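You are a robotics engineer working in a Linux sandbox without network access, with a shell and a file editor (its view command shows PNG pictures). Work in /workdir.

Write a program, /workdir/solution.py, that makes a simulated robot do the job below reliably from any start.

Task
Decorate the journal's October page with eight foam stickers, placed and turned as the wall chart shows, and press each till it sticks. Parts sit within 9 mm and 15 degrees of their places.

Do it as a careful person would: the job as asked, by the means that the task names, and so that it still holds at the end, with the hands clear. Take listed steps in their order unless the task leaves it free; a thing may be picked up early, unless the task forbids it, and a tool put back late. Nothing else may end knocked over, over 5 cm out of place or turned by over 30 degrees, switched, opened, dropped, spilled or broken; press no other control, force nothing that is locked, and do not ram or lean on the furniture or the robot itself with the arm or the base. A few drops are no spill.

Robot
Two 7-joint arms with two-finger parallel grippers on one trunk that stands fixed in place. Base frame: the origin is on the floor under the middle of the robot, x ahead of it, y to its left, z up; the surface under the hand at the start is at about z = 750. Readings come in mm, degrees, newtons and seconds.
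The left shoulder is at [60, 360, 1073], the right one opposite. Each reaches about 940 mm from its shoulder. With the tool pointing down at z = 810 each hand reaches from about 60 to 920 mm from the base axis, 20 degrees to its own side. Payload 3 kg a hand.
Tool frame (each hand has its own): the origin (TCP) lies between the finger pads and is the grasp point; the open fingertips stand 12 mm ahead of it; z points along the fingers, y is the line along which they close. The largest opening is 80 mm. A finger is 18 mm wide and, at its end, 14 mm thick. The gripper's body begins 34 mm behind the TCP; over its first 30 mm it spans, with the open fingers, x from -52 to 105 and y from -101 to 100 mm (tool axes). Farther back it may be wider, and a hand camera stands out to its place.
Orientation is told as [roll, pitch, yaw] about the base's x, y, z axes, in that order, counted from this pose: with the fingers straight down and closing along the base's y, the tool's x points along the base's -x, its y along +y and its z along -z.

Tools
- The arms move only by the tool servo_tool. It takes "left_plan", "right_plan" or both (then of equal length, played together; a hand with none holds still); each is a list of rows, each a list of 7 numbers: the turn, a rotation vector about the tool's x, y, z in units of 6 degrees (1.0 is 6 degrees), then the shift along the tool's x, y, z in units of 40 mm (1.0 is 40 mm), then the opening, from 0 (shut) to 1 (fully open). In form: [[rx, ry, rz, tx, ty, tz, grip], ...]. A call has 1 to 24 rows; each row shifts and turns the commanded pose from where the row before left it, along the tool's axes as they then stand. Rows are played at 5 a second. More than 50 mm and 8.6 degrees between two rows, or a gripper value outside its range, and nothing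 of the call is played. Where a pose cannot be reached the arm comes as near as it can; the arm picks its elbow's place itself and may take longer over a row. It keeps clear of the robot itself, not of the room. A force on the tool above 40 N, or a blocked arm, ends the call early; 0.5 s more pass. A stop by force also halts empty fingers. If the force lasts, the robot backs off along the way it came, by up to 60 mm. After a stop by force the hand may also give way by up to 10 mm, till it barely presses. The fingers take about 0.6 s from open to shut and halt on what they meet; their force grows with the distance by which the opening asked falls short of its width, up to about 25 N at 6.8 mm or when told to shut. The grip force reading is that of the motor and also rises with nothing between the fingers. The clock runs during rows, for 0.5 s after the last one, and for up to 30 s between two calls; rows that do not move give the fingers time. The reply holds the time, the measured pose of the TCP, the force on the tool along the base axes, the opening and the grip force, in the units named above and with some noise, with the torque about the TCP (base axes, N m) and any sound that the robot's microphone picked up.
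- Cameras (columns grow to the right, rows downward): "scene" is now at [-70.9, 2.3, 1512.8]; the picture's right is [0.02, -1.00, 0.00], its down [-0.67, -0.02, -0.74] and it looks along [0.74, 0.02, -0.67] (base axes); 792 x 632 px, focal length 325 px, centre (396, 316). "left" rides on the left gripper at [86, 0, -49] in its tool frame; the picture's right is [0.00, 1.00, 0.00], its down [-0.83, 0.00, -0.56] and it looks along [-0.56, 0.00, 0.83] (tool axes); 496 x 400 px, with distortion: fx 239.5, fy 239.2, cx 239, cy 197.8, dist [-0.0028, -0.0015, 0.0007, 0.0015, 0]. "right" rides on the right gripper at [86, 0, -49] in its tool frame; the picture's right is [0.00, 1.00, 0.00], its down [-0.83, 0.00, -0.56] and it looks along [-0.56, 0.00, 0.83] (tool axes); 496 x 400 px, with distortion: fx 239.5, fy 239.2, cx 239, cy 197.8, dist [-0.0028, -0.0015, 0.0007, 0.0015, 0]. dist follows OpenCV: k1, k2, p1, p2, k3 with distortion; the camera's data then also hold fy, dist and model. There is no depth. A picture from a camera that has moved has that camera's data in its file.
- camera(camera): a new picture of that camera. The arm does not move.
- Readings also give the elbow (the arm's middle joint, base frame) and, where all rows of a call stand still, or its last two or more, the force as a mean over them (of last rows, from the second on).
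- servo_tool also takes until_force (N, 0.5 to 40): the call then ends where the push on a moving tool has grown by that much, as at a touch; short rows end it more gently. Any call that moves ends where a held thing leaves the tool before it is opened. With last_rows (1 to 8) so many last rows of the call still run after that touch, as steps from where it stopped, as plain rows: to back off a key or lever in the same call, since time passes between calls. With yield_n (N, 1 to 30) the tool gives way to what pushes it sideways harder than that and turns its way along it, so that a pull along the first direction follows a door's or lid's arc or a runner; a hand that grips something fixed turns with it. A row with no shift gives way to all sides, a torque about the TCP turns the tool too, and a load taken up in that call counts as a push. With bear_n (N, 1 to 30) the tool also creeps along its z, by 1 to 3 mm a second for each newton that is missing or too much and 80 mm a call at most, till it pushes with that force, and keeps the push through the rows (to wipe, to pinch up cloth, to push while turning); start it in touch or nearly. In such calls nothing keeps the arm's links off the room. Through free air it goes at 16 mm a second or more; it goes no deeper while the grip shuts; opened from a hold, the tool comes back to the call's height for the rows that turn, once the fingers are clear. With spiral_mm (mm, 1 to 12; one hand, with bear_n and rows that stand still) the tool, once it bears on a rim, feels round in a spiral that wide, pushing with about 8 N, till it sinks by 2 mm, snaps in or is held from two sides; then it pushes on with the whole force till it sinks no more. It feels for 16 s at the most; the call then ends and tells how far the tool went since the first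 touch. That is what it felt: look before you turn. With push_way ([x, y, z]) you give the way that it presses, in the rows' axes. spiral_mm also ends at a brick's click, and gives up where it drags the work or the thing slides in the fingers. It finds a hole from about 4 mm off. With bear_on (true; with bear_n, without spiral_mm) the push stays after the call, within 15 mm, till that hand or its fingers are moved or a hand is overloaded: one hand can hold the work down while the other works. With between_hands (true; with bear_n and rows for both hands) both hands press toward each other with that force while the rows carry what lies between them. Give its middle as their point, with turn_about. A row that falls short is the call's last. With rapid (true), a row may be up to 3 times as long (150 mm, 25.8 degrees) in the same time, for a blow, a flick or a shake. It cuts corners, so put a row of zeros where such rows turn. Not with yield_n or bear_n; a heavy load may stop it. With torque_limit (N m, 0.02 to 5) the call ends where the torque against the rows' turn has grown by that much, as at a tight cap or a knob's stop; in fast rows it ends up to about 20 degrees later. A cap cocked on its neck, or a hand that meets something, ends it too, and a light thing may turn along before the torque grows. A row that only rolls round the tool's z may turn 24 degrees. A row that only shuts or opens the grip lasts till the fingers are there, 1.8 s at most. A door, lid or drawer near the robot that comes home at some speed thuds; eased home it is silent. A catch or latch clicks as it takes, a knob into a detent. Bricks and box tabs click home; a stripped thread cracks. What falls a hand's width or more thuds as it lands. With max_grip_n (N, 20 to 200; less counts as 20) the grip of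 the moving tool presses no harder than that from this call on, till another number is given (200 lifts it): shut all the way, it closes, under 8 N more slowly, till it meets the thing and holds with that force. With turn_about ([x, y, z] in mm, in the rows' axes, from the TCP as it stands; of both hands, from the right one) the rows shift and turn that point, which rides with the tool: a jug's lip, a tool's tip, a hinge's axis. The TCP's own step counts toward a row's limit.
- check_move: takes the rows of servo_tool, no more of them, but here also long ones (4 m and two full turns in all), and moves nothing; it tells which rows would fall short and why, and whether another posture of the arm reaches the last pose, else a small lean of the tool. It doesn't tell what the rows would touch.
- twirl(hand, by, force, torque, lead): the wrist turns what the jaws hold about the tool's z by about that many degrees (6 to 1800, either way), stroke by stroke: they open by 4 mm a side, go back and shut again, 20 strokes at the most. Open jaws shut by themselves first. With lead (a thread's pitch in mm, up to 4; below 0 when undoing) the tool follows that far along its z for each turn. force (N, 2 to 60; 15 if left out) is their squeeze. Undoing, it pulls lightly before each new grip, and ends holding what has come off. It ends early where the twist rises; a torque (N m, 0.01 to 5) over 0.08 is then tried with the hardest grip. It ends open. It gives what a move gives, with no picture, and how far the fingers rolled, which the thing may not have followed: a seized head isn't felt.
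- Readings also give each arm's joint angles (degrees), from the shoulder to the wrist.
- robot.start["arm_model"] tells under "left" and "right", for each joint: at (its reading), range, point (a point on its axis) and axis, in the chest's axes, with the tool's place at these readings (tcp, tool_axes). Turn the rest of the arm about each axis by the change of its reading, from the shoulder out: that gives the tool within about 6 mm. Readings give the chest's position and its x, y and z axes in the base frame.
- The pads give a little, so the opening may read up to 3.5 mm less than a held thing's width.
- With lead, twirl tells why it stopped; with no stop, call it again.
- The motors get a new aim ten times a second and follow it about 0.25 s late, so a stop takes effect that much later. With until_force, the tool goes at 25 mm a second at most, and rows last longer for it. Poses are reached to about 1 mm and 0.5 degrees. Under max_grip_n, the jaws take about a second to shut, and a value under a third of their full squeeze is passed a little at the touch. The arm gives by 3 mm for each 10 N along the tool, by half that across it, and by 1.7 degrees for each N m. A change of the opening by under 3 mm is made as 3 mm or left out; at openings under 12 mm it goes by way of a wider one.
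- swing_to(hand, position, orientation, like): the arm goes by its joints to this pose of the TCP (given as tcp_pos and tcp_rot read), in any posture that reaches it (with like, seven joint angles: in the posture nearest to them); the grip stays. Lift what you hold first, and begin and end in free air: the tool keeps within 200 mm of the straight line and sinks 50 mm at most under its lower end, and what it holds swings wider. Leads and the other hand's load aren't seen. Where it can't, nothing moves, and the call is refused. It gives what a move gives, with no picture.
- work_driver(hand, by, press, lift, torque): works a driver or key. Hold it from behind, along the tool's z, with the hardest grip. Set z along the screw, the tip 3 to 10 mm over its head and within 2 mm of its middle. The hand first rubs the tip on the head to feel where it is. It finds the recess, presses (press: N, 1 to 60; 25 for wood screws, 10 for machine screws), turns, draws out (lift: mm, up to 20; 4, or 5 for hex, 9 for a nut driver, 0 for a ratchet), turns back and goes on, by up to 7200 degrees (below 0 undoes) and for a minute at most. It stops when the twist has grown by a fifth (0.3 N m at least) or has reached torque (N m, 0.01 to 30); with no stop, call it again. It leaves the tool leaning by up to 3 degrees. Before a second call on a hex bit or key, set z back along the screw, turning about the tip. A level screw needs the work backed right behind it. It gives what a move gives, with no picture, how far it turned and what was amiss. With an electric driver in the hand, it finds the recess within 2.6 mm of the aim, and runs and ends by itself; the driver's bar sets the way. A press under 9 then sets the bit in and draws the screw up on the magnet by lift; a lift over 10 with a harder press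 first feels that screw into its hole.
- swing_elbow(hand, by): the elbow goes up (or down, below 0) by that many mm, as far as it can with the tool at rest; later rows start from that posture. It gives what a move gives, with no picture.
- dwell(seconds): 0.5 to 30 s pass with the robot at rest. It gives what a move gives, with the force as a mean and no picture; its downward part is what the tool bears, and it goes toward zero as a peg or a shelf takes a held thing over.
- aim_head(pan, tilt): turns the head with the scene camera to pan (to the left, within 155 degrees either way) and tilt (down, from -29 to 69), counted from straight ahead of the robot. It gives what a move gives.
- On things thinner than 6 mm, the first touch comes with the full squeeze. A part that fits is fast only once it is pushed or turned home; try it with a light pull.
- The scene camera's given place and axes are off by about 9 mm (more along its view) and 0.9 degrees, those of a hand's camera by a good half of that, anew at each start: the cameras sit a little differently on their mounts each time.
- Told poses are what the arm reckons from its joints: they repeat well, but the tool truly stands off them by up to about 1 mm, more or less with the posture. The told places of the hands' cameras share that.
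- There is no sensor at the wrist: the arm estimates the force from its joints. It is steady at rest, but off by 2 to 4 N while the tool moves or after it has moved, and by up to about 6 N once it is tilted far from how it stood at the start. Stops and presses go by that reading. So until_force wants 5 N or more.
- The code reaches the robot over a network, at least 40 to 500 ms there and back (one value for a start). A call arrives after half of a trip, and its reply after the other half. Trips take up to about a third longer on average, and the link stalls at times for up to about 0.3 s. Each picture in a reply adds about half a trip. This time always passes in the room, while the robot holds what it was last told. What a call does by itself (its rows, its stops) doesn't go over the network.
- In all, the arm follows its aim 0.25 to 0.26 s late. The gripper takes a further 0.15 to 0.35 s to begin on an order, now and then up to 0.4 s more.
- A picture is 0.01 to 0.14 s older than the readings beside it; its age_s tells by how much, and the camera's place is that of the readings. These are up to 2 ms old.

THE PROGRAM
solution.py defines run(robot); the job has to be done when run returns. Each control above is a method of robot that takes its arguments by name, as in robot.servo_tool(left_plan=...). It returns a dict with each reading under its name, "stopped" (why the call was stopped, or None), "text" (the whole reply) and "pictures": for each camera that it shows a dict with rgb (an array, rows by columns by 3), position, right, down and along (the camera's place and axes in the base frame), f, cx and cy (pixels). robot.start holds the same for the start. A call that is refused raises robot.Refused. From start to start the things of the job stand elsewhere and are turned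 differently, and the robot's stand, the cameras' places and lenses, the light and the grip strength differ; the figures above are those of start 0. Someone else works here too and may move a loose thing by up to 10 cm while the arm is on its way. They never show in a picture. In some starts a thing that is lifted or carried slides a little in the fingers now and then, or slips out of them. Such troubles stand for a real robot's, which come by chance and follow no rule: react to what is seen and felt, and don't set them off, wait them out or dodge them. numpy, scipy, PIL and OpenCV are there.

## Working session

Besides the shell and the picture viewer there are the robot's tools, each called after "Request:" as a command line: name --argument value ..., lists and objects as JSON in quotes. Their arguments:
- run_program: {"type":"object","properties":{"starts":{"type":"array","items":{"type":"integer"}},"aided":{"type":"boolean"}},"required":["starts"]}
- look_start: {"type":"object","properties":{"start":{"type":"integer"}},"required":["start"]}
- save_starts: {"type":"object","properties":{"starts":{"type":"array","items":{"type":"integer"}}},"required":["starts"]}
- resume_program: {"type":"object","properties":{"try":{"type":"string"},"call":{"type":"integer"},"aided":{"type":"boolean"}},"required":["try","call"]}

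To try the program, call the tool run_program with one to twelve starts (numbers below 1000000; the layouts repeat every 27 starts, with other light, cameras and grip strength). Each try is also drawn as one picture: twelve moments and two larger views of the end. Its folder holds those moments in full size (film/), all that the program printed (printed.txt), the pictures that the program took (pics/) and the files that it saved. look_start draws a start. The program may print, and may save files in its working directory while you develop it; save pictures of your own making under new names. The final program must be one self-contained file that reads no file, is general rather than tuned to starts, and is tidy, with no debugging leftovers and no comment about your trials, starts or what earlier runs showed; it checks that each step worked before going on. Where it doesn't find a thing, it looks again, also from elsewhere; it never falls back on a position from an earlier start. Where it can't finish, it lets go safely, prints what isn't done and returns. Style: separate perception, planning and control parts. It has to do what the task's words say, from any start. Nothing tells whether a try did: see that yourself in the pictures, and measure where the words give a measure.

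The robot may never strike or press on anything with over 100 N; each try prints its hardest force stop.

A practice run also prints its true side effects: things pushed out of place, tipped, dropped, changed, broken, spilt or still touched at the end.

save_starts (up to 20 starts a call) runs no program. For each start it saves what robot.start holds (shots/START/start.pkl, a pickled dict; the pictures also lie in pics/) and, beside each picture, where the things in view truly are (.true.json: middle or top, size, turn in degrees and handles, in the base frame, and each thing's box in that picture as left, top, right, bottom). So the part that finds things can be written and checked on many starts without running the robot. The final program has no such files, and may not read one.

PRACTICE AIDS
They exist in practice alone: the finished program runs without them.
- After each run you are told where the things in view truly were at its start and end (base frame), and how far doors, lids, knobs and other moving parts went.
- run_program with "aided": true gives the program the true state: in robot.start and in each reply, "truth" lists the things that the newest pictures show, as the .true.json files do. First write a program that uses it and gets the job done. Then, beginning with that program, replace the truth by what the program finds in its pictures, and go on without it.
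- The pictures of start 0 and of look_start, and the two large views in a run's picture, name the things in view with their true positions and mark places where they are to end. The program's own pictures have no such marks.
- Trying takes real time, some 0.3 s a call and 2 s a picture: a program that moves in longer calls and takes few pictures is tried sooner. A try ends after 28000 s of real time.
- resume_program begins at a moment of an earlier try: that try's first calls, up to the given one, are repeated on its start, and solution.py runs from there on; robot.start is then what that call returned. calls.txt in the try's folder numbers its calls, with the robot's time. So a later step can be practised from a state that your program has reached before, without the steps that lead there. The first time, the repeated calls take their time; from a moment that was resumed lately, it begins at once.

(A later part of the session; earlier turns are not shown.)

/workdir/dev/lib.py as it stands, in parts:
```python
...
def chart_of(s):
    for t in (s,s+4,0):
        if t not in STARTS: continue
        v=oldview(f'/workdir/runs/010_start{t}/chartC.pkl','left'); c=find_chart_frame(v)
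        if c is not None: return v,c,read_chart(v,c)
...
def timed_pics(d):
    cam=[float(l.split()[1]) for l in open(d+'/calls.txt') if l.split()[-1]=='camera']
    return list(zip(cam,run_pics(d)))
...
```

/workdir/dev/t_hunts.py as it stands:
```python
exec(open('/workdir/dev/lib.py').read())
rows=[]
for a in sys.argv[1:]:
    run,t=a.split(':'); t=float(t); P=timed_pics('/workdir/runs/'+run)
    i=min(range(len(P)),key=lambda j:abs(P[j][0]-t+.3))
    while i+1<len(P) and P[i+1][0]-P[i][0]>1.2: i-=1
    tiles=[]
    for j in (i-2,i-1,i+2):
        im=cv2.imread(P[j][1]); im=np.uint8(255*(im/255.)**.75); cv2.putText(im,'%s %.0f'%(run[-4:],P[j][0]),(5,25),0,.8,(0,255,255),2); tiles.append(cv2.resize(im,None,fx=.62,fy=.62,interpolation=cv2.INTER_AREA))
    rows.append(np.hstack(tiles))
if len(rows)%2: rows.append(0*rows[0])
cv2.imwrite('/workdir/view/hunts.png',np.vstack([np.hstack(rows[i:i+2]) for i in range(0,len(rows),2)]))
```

```bash
cd /workdir && python3 dev/t_hunts.py 054_start5026:121 054_start5027:642 054_start5031:482 054_start5032:884 054_start5033:995 054_start5023:864 054_start5025:906 054_start5026:951; for d in runs/054_start*; do echo "== $d"; cat $d/printed.txt | tail -n 12; done
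```

```text
== runs/054_start5023
Done: the sticker for 28 mm from the page's left and 30 mm from its top, off by 1.1 mm and 0 degrees.
Done: the sticker for 77 mm from the page's left and 24 mm from its top, off by 2.3 mm and 4 degrees.
Done: the sticker for 120 mm from the page's left and 33 mm from its top, off by 1.3 mm and 2 degrees.
Done: the sticker for 119 mm from the page's left and 99 mm from its top, off by 1.2 mm and 0 degrees.
Done: the sticker for 19 mm from the page's left and 136 mm from its top, off by 1.6 mm and 0 degrees.
Done: the sticker for 23 mm from the page's left and 183 mm from its top, off by 0.7 mm and 0 degrees.
Done: the sticker for 68 mm from the page's left and 185 mm from its top, off by 0.3 mm and 1 degrees.
Done: the sticker for 117 mm from the page's left and 180 mm from its top, off by 2.7 mm and 1 degrees.
== runs/054_start5024
Done: the sticker for 28 mm from the page's left and 30 mm from its top, off by 2.4 mm and 3 degrees.
Done: the sticker for 76 mm from the page's left and 24 mm from its top, off by 2.3 mm and 0 degrees.
Done: the sticker for 120 mm from the page's left and 33 mm from its top, off by 1.0 mm and 1 degrees.
Done: the sticker for 119 mm from the page's left and 99 mm from its top, off by 2.6 mm and 5 degrees.
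Done: the sticker for 19 mm from the page's left and 135 mm from its top, off by 1.1 mm and 0 degrees.
Done: the sticker for 23 mm from the page's left and 183 mm from its top, off by 0.2 mm and 0 degrees.
Done: the sticker for 68 mm from the page's left and 185 mm from its top, off by 0.8 mm and 1 degrees.
Done: the sticker for 117 mm from the page's left and 180 mm from its top, off by 0.1 mm and 1 degrees.
== runs/054_start5025
Done: the sticker for 28 mm from the page's left and 30 mm from its top, off by 0.7 mm and 0 degrees.
Done: the sticker for 77 mm from the page's left and 24 mm from its top, off by 1.6 mm and 5 degrees.
Done: the sticker for 120 mm from the page's left and 33 mm from its top, off by 2.3 mm and 6 degrees.
Done: the sticker for 119 mm from the page's left and 100 mm from its top, off by 2.2 mm and 4 degrees.
Done: the sticker for 19 mm from the page's left and 136 mm from its top, off by 1.0 mm and 0 degrees.
Done: the sticker for 23 mm from the page's left and 183 mm from its top, off by 0.9 mm and 2 degrees.
Done: the sticker for 68 mm from the page's left and 185 mm from its top, off by 0.6 mm and 1 degrees.
Done: the sticker for 117 mm from the page's left and 180 mm from its top, off by 2.6 mm and 2 degrees.
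== runs/054_start5026
Done: the sticker for 28 mm from the page's left and 30 mm from its top, off by 0.4 mm and 0 degrees.
Done: the sticker for 77 mm from the page's left and 24 mm from its top, off by 2.1 mm and 2 degrees.
Done: the sticker for 120 mm from the page's left and 33 mm from its top, off by 1.7 mm and 3 degrees.
Done: the sticker for 119 mm from the page's left and 99 mm from its top, off by 1.2 mm and 5 degrees.
Done: the sticker for 19 mm from the page's left and 135 mm from its top, off by 2.5 mm and 1 degrees.
Done: the sticker for 23 mm from the page's left and 183 mm from its top, off by 2.0 mm and 0 degrees.
Done: the sticker for 68 mm from the page's left and 185 mm from its top, off by 0.7 mm and 0 degrees.
Done: the sticker for 117 mm from the page's left and 180 mm from its top, off by 1.4 mm and 0 degrees.
== runs/054_start5027
Done: the sticker for 28 mm from the page's left and 30 mm from its top, off by 1.2 mm and 0 degrees.
Done: the sticker for 77 mm from the page's left and 24 mm from its top, off by 0.6 mm and 5 degrees.
Done: the sticker for 120 mm from the page's left and 33 mm from its top, off by 1.1 mm and 6 degrees.
Done: the sticker for 119 mm from the page's left and 99 mm from its top, off by 1.8 mm and 1 degrees.
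Done: the sticker for 19 mm from the page's left and 136 mm from its top, off by 0.7 mm and 0 degrees.
Done: the sticker for 23 mm from the page's left and 183 mm from its top, off by 0.7 mm and 1 degrees.
Done: the sticker for 68 mm from the page's left and 186 mm from its top, off by 0.7 mm and 1 degrees.
Done: the sticker for 117 mm from the page's left and 180 mm from its top, off by 3.1 mm and 1 degrees.
== runs/054_start5028
Done: the sticker for 28 mm from the page's left and 30 mm from its top, off by 1.0 mm and 1 degrees.
Done: the sticker for 77 mm from the page's left and 24 mm from its top, off by 1.1 mm and 0 degrees.
Done: the sticker for 120 mm from the page's left and 33 mm from its top, off by 1.0 mm and 4 degrees.
Done: the sticker for 119 mm from the page's left and 99 mm from its top, off by 0.8 mm and 0 degrees.
Done: the sticker for 19 mm from the page's left and 135 mm from its top, off by 1.2 mm and 1 degrees.
Done: the sticker for 23 mm from the page's left and 183 mm from its top, off by 0.6 mm and 0 degrees.
Done: the sticker for 68 mm from the page's left and 185 mm from its top, off by 1.1 mm and 1 degrees.
Done: the sticker for 117 mm from the page's left and 180 mm from its top, off by 1.4 mm and 2 degrees.
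== runs/054_start5029
Done: the sticker for 28 mm from the page's left and 30 mm from its top, off by 0.8 mm and 0 degrees.
Done: the sticker for 77 mm from the page's left and 24 mm from its top, off by 1.5 mm and 4 degrees.
Done: the sticker for 120 mm from the page's left and 33 mm from its top, off by 1.1 mm and 4 degrees.
Done: the sticker for 119 mm from the page's left and 99 mm from its top, off by 1.8 mm and 0 degrees.
Done: the sticker for 19 mm from the page's left and 135 mm from its top, off by 1.6 mm and 0 degrees.
Done: the sticker for 23 mm from the page's left and 183 mm from its top, off by 0.7 mm and 1 degrees.
Done: the sticker for 68 mm from the page's left and 185 mm from its top, off by 1.3 mm and 2 degrees.
Done: the sticker for 117 mm from the page's left and 180 mm from its top, off by 1.2 mm and 1 degrees.
== runs/054_start5030
Done: the sticker for 28 mm from the page's left and 30 mm from its top, off by 0.8 mm and 0 degrees.
Done: the sticker for 77 mm from the page's left and 24 mm from its top, off by 1.2 mm and 1 degrees.
Done: the sticker for 120 mm from the page's left and 33 mm from its top, off by 2.0 mm and 5 degrees.
Done: the sticker for 119 mm from the page's left and 99 mm from its top, off by 1.1 mm and 3 degrees.
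Done: the sticker for 19 mm from the page's left and 135 mm from its top, off by 1.1 mm and 1 degrees.
Done: the sticker for 23 mm from the page's left and 183 mm from its top, off by 2.6 mm and 1 degrees.
Done: the sticker for 68 mm from the page's left and 185 mm from its top, off by 0.3 mm and 1 degrees.
Done: the sticker for 117 mm from the page's left and 180 mm from its top, off by 1.3 mm and 2 degrees.
== runs/054_start5031
Done: the sticker for 28 mm from the page's left and 30 mm from its top, off by 0.7 mm and 0 degrees.
Done: the sticker for 77 mm from the page's left and 24 mm from its top, off by 3.1 mm and 0 degrees.
Done: the sticker for 120 mm from the page's left and 33 mm from its top, off by 2.3 mm and 3 degrees.
Done: the sticker for 119 mm from the page's left and 99 mm from its top, off by 2.5 mm and 0 degrees.
Done: the sticker for 19 mm from the page's left and 135 mm from its top, off by 2.0 mm and 0 degrees.
Done: the sticker for 23 mm from the page's left and 183 mm from its top, off by 0.5 mm and 1 degrees.
Done: the sticker for 68 mm from the page's left and 185 mm from its top, off by 2.8 mm and 1 degrees.
Done: the sticker for 117 mm from the page's left and 180 mm from its top, off by 1.0 mm and 1 degrees.
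== runs/054_start5032
Done: the sticker for 28 mm from the page's left and 30 mm from its top, off by 2.4 mm and 0 degrees.
Done: the sticker for 77 mm from the page's left and 24 mm from its top, off by 1.6 mm and 1 degrees.
Done: the sticker for 120 mm from the page's left and 33 mm from its top, off by 1.3 mm and 3 degrees.
Done: the sticker for 119 mm from the page's left and 100 mm from its top, off by 2.0 mm and 1 degrees.
Done: the sticker for 19 mm from the page's left and 135 mm from its top, off by 1.3 mm and 1 degrees.
Done: the sticker for 23 mm from the page's left and 183 mm from its top, off by 0.2 mm and 0 degrees.
Done: the sticker for 68 mm from the page's left and 186 mm from its top, off by 1.1 mm and 0 degrees.
Done: the sticker for 117 mm from the page's left and 180 mm from its top, off by 1.5 mm and 2 degrees.
== runs/054_start5033
Done: the sticker for 28 mm from the page's left and 30 mm from its top, off by 0.5 mm and 0 degrees.
Done: the sticker for 76 mm from the page's left and 25 mm from its top, off by 1.1 mm and 3 degrees.
Done: the sticker for 120 mm from the page's left and 33 mm from its top, off by 2.3 mm and 4 degrees.
Done: the sticker for 119 mm from the page's left and 99 mm from its top, off by 0.5 mm and 1 degrees.
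Done: the sticker for 19 mm from the page's left and 136 mm from its top, off by 2.8 mm and 0 degrees.
Done: the sticker for 23 mm from the page's left and 183 mm from its top, off by 1.4 mm and 1 degrees.
Done: the sticker for 69 mm from the page's left and 185 mm from its top, off by 1.1 mm and 2 degrees.
Done: the sticker for 117 mm from the page's left and 180 mm from its top, off by 1.6 mm and 2 degrees.
== runs/054_start5034
Done: the sticker for 28 mm from the page's left and 30 mm from its top, off by 0.7 mm and 0 degrees.
Done: the sticker for 77 mm from the page's left and 24 mm from its top, off by 2.1 mm and 3 degrees.
Done: the sticker for 120 mm from the page's left and 33 mm from its top, off by 1.3 mm and 3 degrees.
Done: the sticker for 119 mm from the page's left and 99 mm from its top, off by 2.4 mm and 1 degrees.
Done: the sticker for 19 mm from the page's left and 136 mm from its top, off by 2.6 mm and 1 degrees.
Done: the sticker for 23 mm from the page's left and 183 mm from its top, off by 1.1 mm and 0 degrees.
Done: the sticker for 68 mm from the page's left and 185 mm from its top, off by 2.1 mm and 2 degrees.
Done: the sticker for 117 mm from the page's left and 180 mm from its top, off by 1.8 mm and 2 degrees.
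```

View /workdir/view/hunts.png

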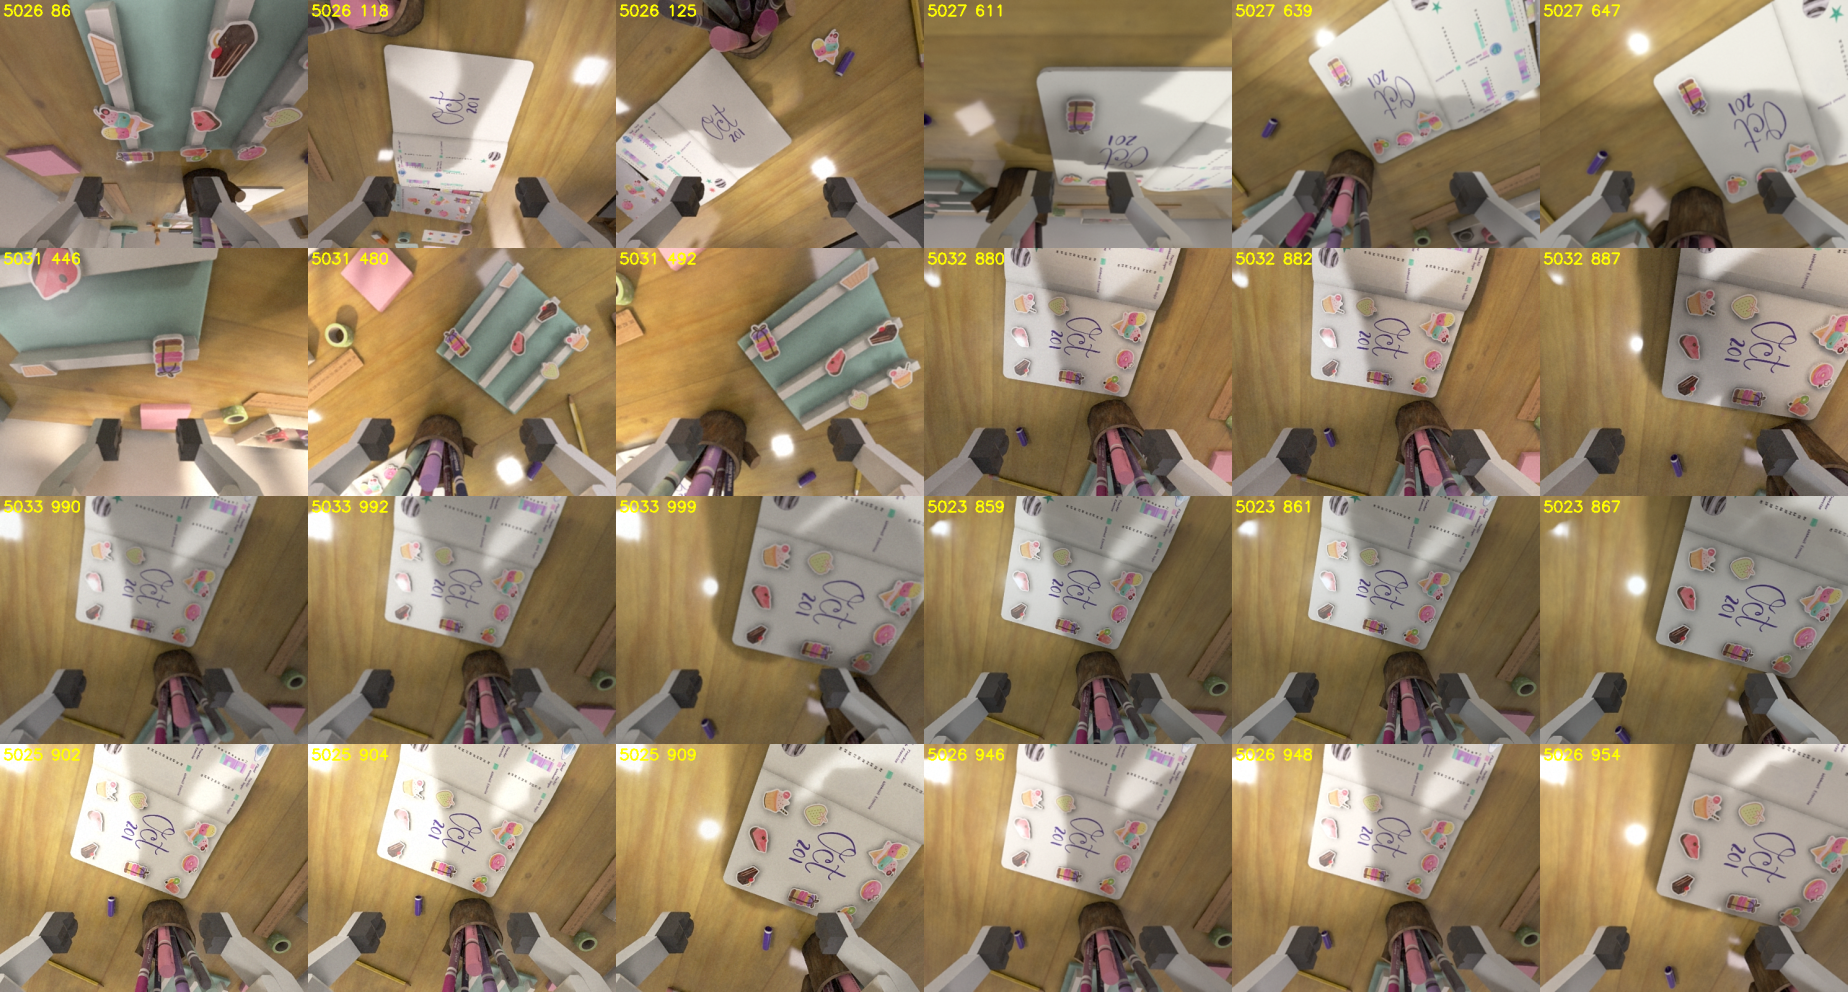

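```bash
cd /workdir && for d in runs/053_start* runs/054_start*; do echo -n "$(basename $d) "; grep -E '^ *[0-9]+' $d/calls.txt | tail -n 1; done; ls runs/054_start5027; head -n 8 runs/054_start5027/calls.txt; cat dev/lib.py | head -n 60
cat > dev/t_strip.py <<'EOF'
exec(open('/workdir/dev/lib.py').read())
run,t0,t1,out=sys.argv[1],float(sys.argv[2]),float(sys.argv[3]),sys.argv[4]
P=[p for p in timed_pics('/workdir/runs/'+run) if t0<=p[0]<=t1]
tiles=[]
for t,f in [(p[0],p[1]) for p in P]:
    im=cv2.resize(cv2.imread(f),(496,400)); im=np.uint8(255*(im/255.)**.75); cv2.putText(im,'%s %.0f'%(run[-4:],t),(5,35),0,1.2,(0,255,255),3); tiles.append(cv2.resize(im,None,fx=.46,fy=.46,interpolation=cv2.INTER_AREA))
while len(tiles)%8: tiles.append(0*tiles[0])
cv2.imwrite('/workdir/view/'+out,np.vstack([np.hstack(tiles[i:i+8]) for i in range(0,len(tiles),8)])); print(len(P))
EOF
python3 dev/t_strip.py 054_start5027 380 720 strip_5027.png
```

```text
053_start5006 591 1089.0 s servo_tool
053_start5012 500 978.1 s servo_tool
053_start5013 500 1080.3 s servo_tool
053_start5014 479 930.2 s servo_tool
053_start5015 494 943.4 s servo_tool
053_start5016 460 951.6 s servo_tool
053_start5017 528 1073.8 s servo_tool
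053_start5018 504 928.9 s servo_tool
053_start5019 505 1013.6 s servo_tool
053_start5020 509 1011.1 s servo_tool
053_start5021 488 931.0 s servo_tool
053_start5022 450 908.4 s servo_tool
054_start5023 456 878.2 s servo_tool
054_start5024 507 1023.0 s servo_tool
054_start5025 476 921.1 s servo_tool
054_start5026 510 964.1 s servo_tool
054_start5027 543 1191.1 s servo_tool
054_start5028 474 1030.7 s servo_tool
054_start5029 466 897.2 s servo_tool
054_start5030 456 944.4 s servo_tool
054_start5031 469 1049.0 s servo_tool
054_start5032 477 906.4 s swing_to
054_start5033 486 1012.7 s servo_tool
054_start5034 449 868.1 s servo_tool
calls.txt
film
film.png
pics
printed.txt
solution.py
1 3.7 s servo_tool
2 5.2 s servo_tool
3 7.9 s servo_tool
4 11.4 s servo_tool
5 11.8 s camera
6 13.6 s servo_tool
7 14.0 s camera
8 15.9 s servo_tool
import glob, pickle, sys
exec(''.join(open(f).read() for f in sorted(glob.glob('/workdir/parts/p*.py'))))
STARTS=(0,2,3,6,8,9,10,14,19,21,24,28)
NAMES=['ice cream','donut','ice lolly','macaron','strawberry','cupcake','cheesecake','chocolate cake']
def oldview(f,hand,mount=np.zeros(4)):
    p=pickle.load(open(f,'rb')); L=p['last']
    R=Rotation.from_euler('xyz',L[hand+'_tcp_rot'],degrees=True).as_matrix()@np.diag([-1.,1,-1])
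    v=View(p,L[hand+'_grip_width'],mount); v.truth={t['name']:t for t in p['truth'] or []}
    return v
def chart_of(s):
    for t in (s,s+4,0):
        if t not in STARTS: continue
        v=oldview(f'/workdir/runs/010_start{t}/chartC.pkl','left'); c=find_chart_frame(v)
        if c is not None: return v,c,read_chart(v,c)
np.set_printoptions(linewidth=200,suppress=True,precision=2)
def newview(f,mount=np.zeros(4)):
    p,tcp,axes,op,truth,pose=pickle.load(open(f,'rb'))
    v=View(p,op,mount); v.truth={t['name']:t for t in truth or []}; v.pose=pose; return v
import json
def picview(f,opening=80.,mount=np.zeros(4)):
    p=json.load(open(f[:-4]+'.json')); p['rgb']=cv2.imread(f)[...,::-1]
    C=np.array([p['right'],p['down'],p['along']]); s,c=np.sin(np.radians(34.2)),np.cos(np.radians(34.2))
    axes=C.T@np.array([[0,1,0],[-c,0,-s],[-s,0,c]])
    v=View(p,opening,mount)
    v.pose=np.r_[v.tcp,bearing(axes[:2,1])-90,np.degrees(np.arcsin(axes[2,0]))]; return v
def run_chart(d):
    """mounts and chart of a run folder"""
    M={}; chart=None
    for h in HANDS:
        for f in [f for f in sorted(glob.glob(f'{d}/pics/*_{h}.png')) if '/000_' not in f][:8]:
            v=picview(f)
            if v.pose[4]>-40: break
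            if h not in M:
                mk={s:pad_marks(v,s) for s in (-1,1)}; m=measure_mount(v,mk) if all(mk.values()) else None
                if m is not None: M[h]=m
            if h=='left' and v.tcp[0]>800 and chart is None:
                c=find_chart_frame(v); chart=read_chart(v,c) if c is not None else None
        M.setdefault(h,np.zeros(4))
    return M,chart
def run_pics(d):
    import os
    return sorted((f for f in glob.glob(d+'/pics/*.png') if '/000_' not in f),key=lambda f:int(os.path.basename(f).split('_')[0]))
def run_mounts(d):
    import re
    return {m.group(1):np.array(m.group(2).split(),float) for m in (re.search(r'calibrate (\w+) -> None \[([^\]]*)\]',l) for l in open(d+'/log.txt')) if m}
def run_points(d):
    M=run_mounts(d); P=[]
    for h in HANDS:
        V=[v for v in (picview(f,80,M[h]) for f in run_pics(d)[:30] if f.endswith(h+'.png')) if abs(v.pose[4]-10)<1.5 and v.pose[2]>1000 and abs(v.pose[3])<2][:5]
        P.append(stereo_points(V))
    return np.concatenate(P)
def run_looks(d):
    """call -> (file, hand, opening, truth), for the looks after the chart"""
    T=[json.loads(l) for l in open(d+'/truth.txt')]; P=run_pics(d)
    cams=[f for f in P if not f.endswith('_scene.png')]
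    return {t[0]:(f,*t[1:]) for t,f in zip(T[::-1][:-5],cams[::-1])}
def look_view(L,c,M):
    f,hand,op,truth=L[c]; assert f.endswith(hand+'.png'); v=picview(f,op,M[hand]); v.truth=truth; v.file=f; return v
def run_stickers(d):
    """chart from the four averaged frames"""
26
```

View /workdir/view/strip_5027.png

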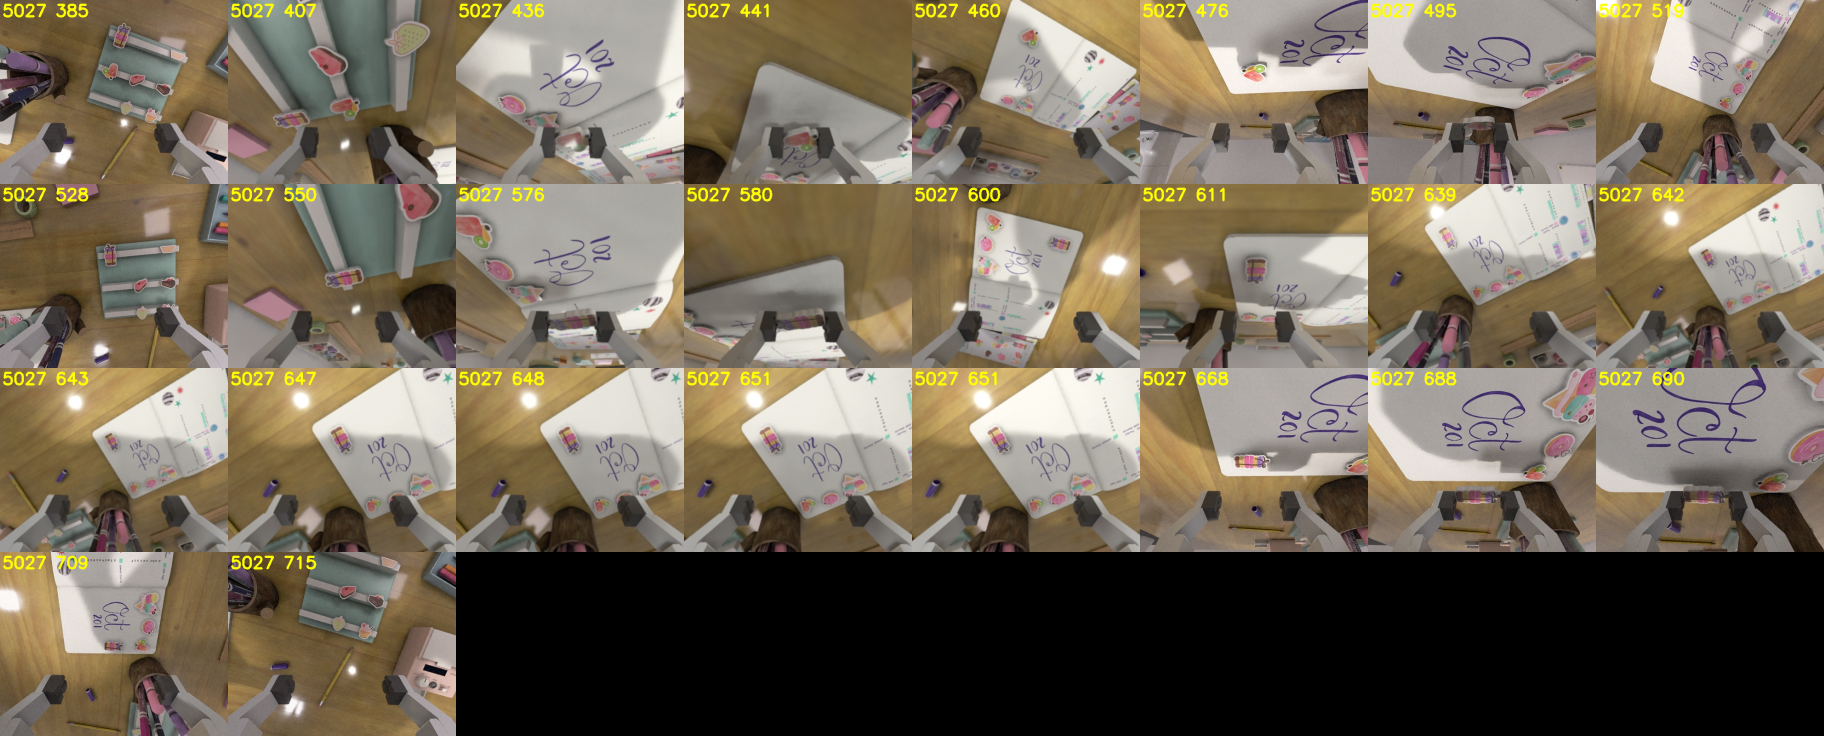

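```bash
cd /workdir && sed -i 's/fx=.46,fy=.46/fx=.37,fy=.37/; s/%8/%10/; s/i+8/i+10/; s/len(tiles),8/len(tiles),10/' dev/t_strip.py && for s in 5024 5028 5033; do python3 dev/t_strip.py 054_start$s 70 900 strip_$s.png; done; cmp solution.py runs/054_start5034/solution.py && echo unchanged
```

```text
67
57
58
unchanged
```

View /workdir/view/strip_5024.png

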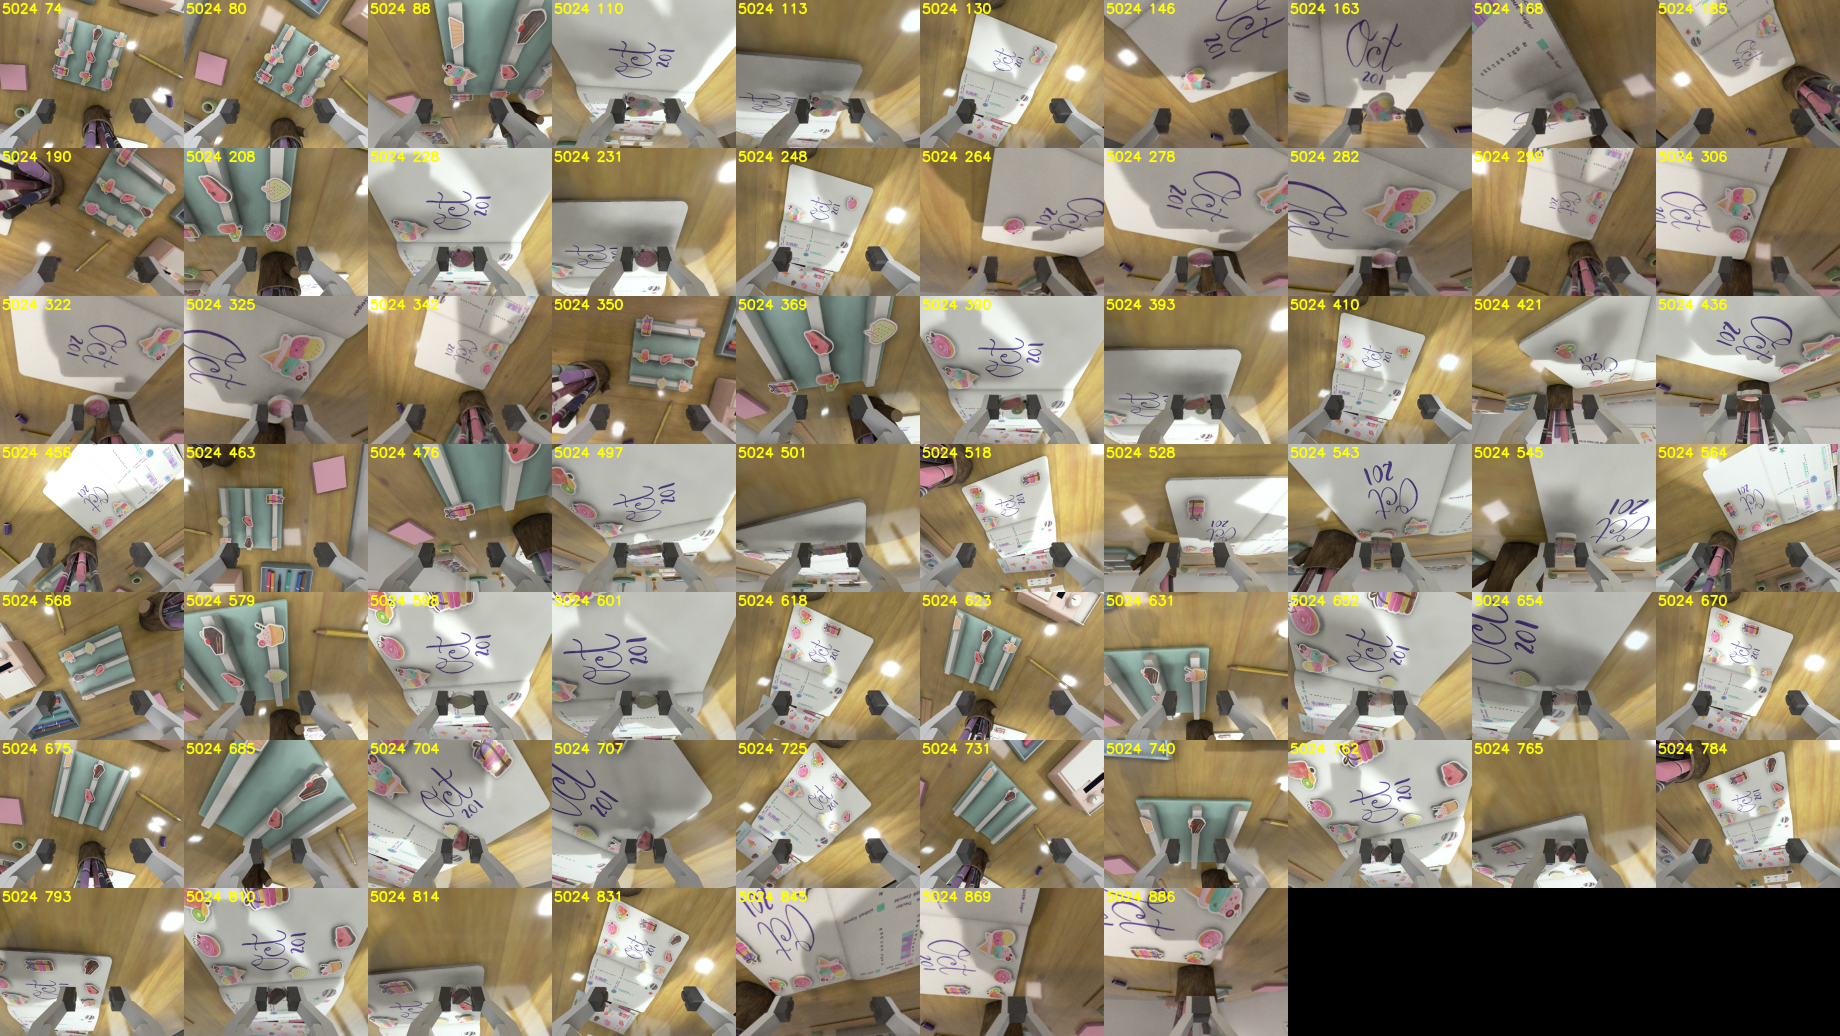

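View /workdir/view/strip_5028.png

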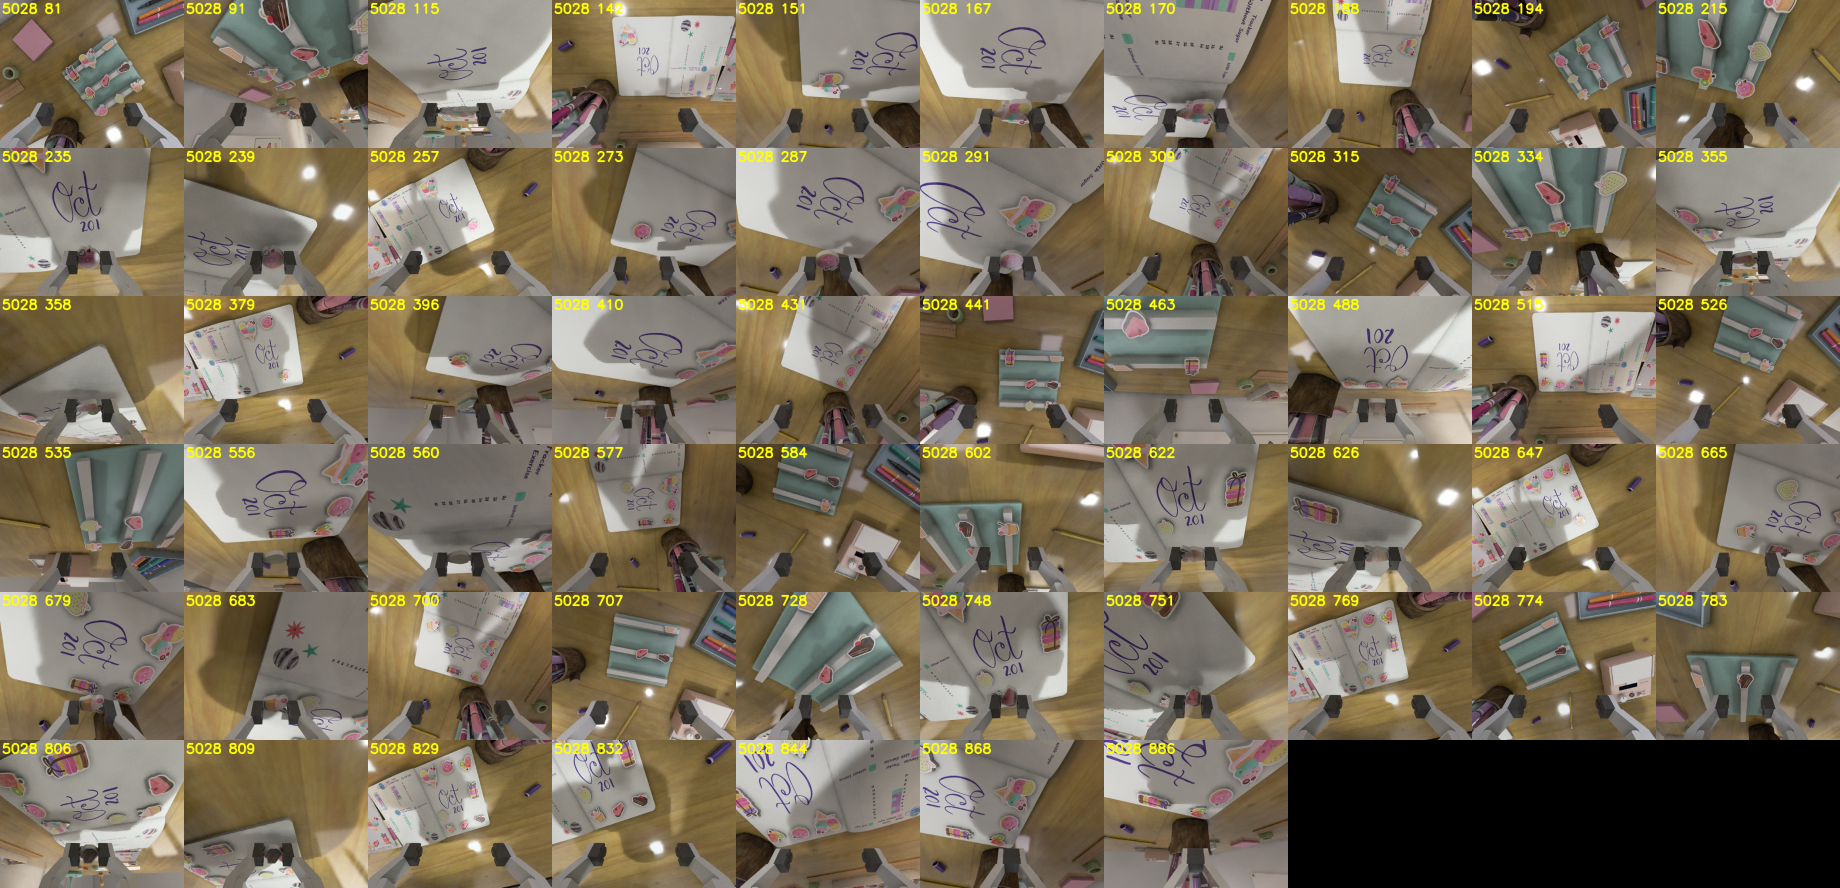

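View /workdir/view/strip_5033.png

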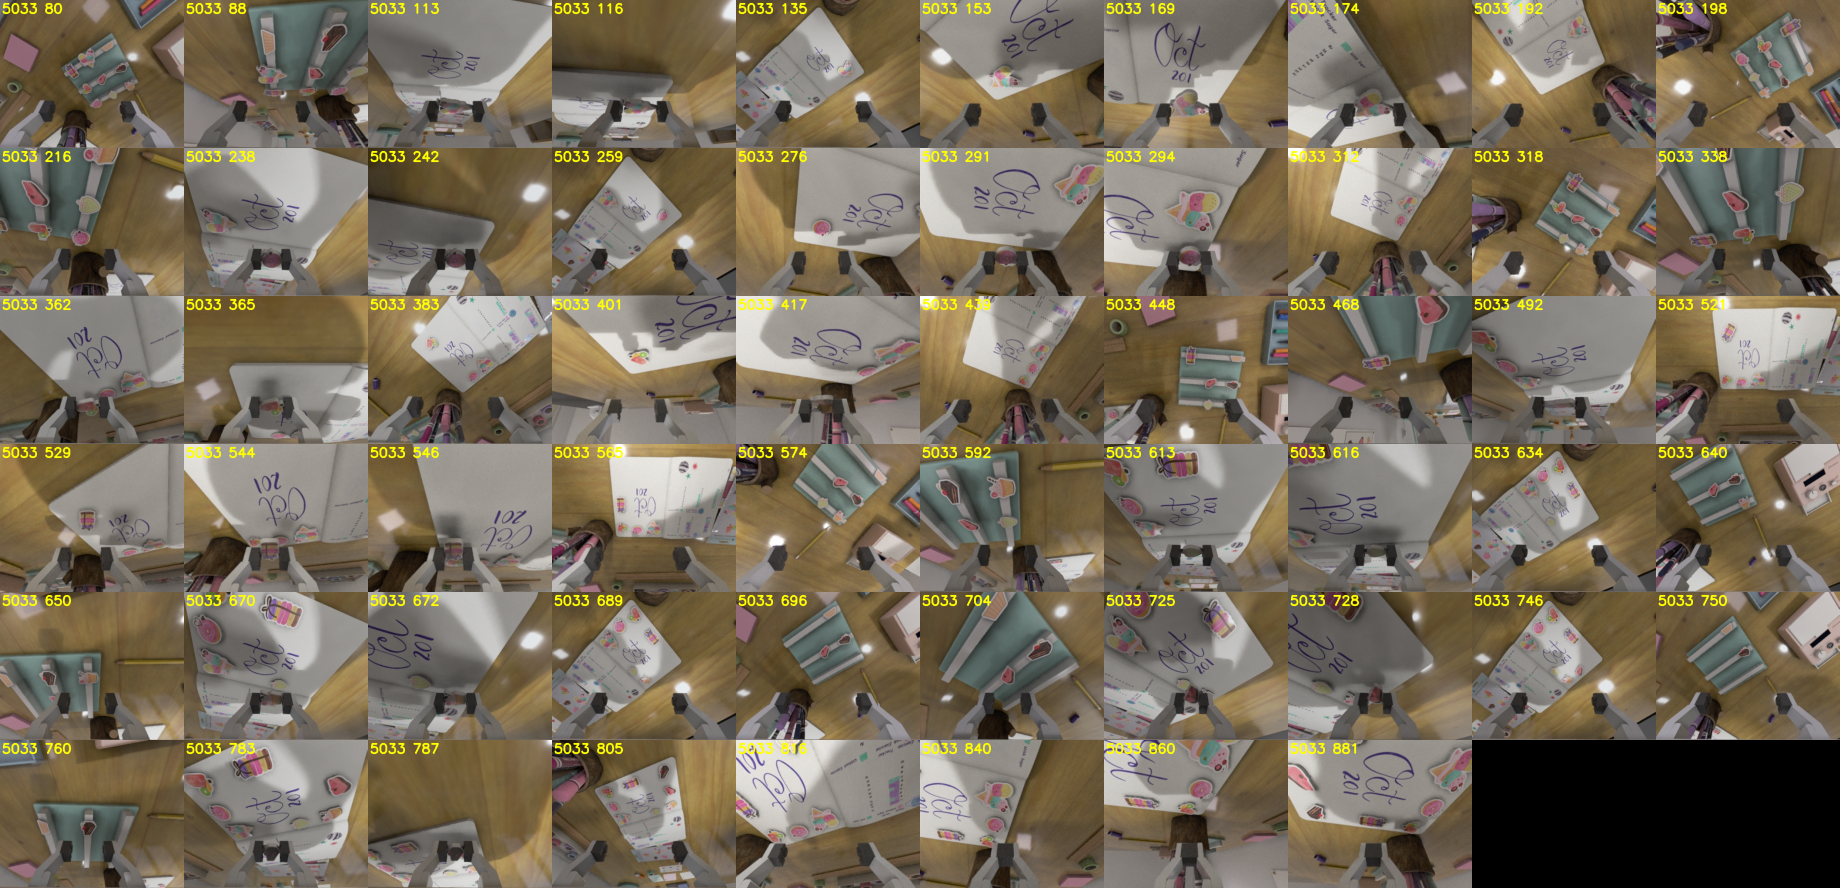

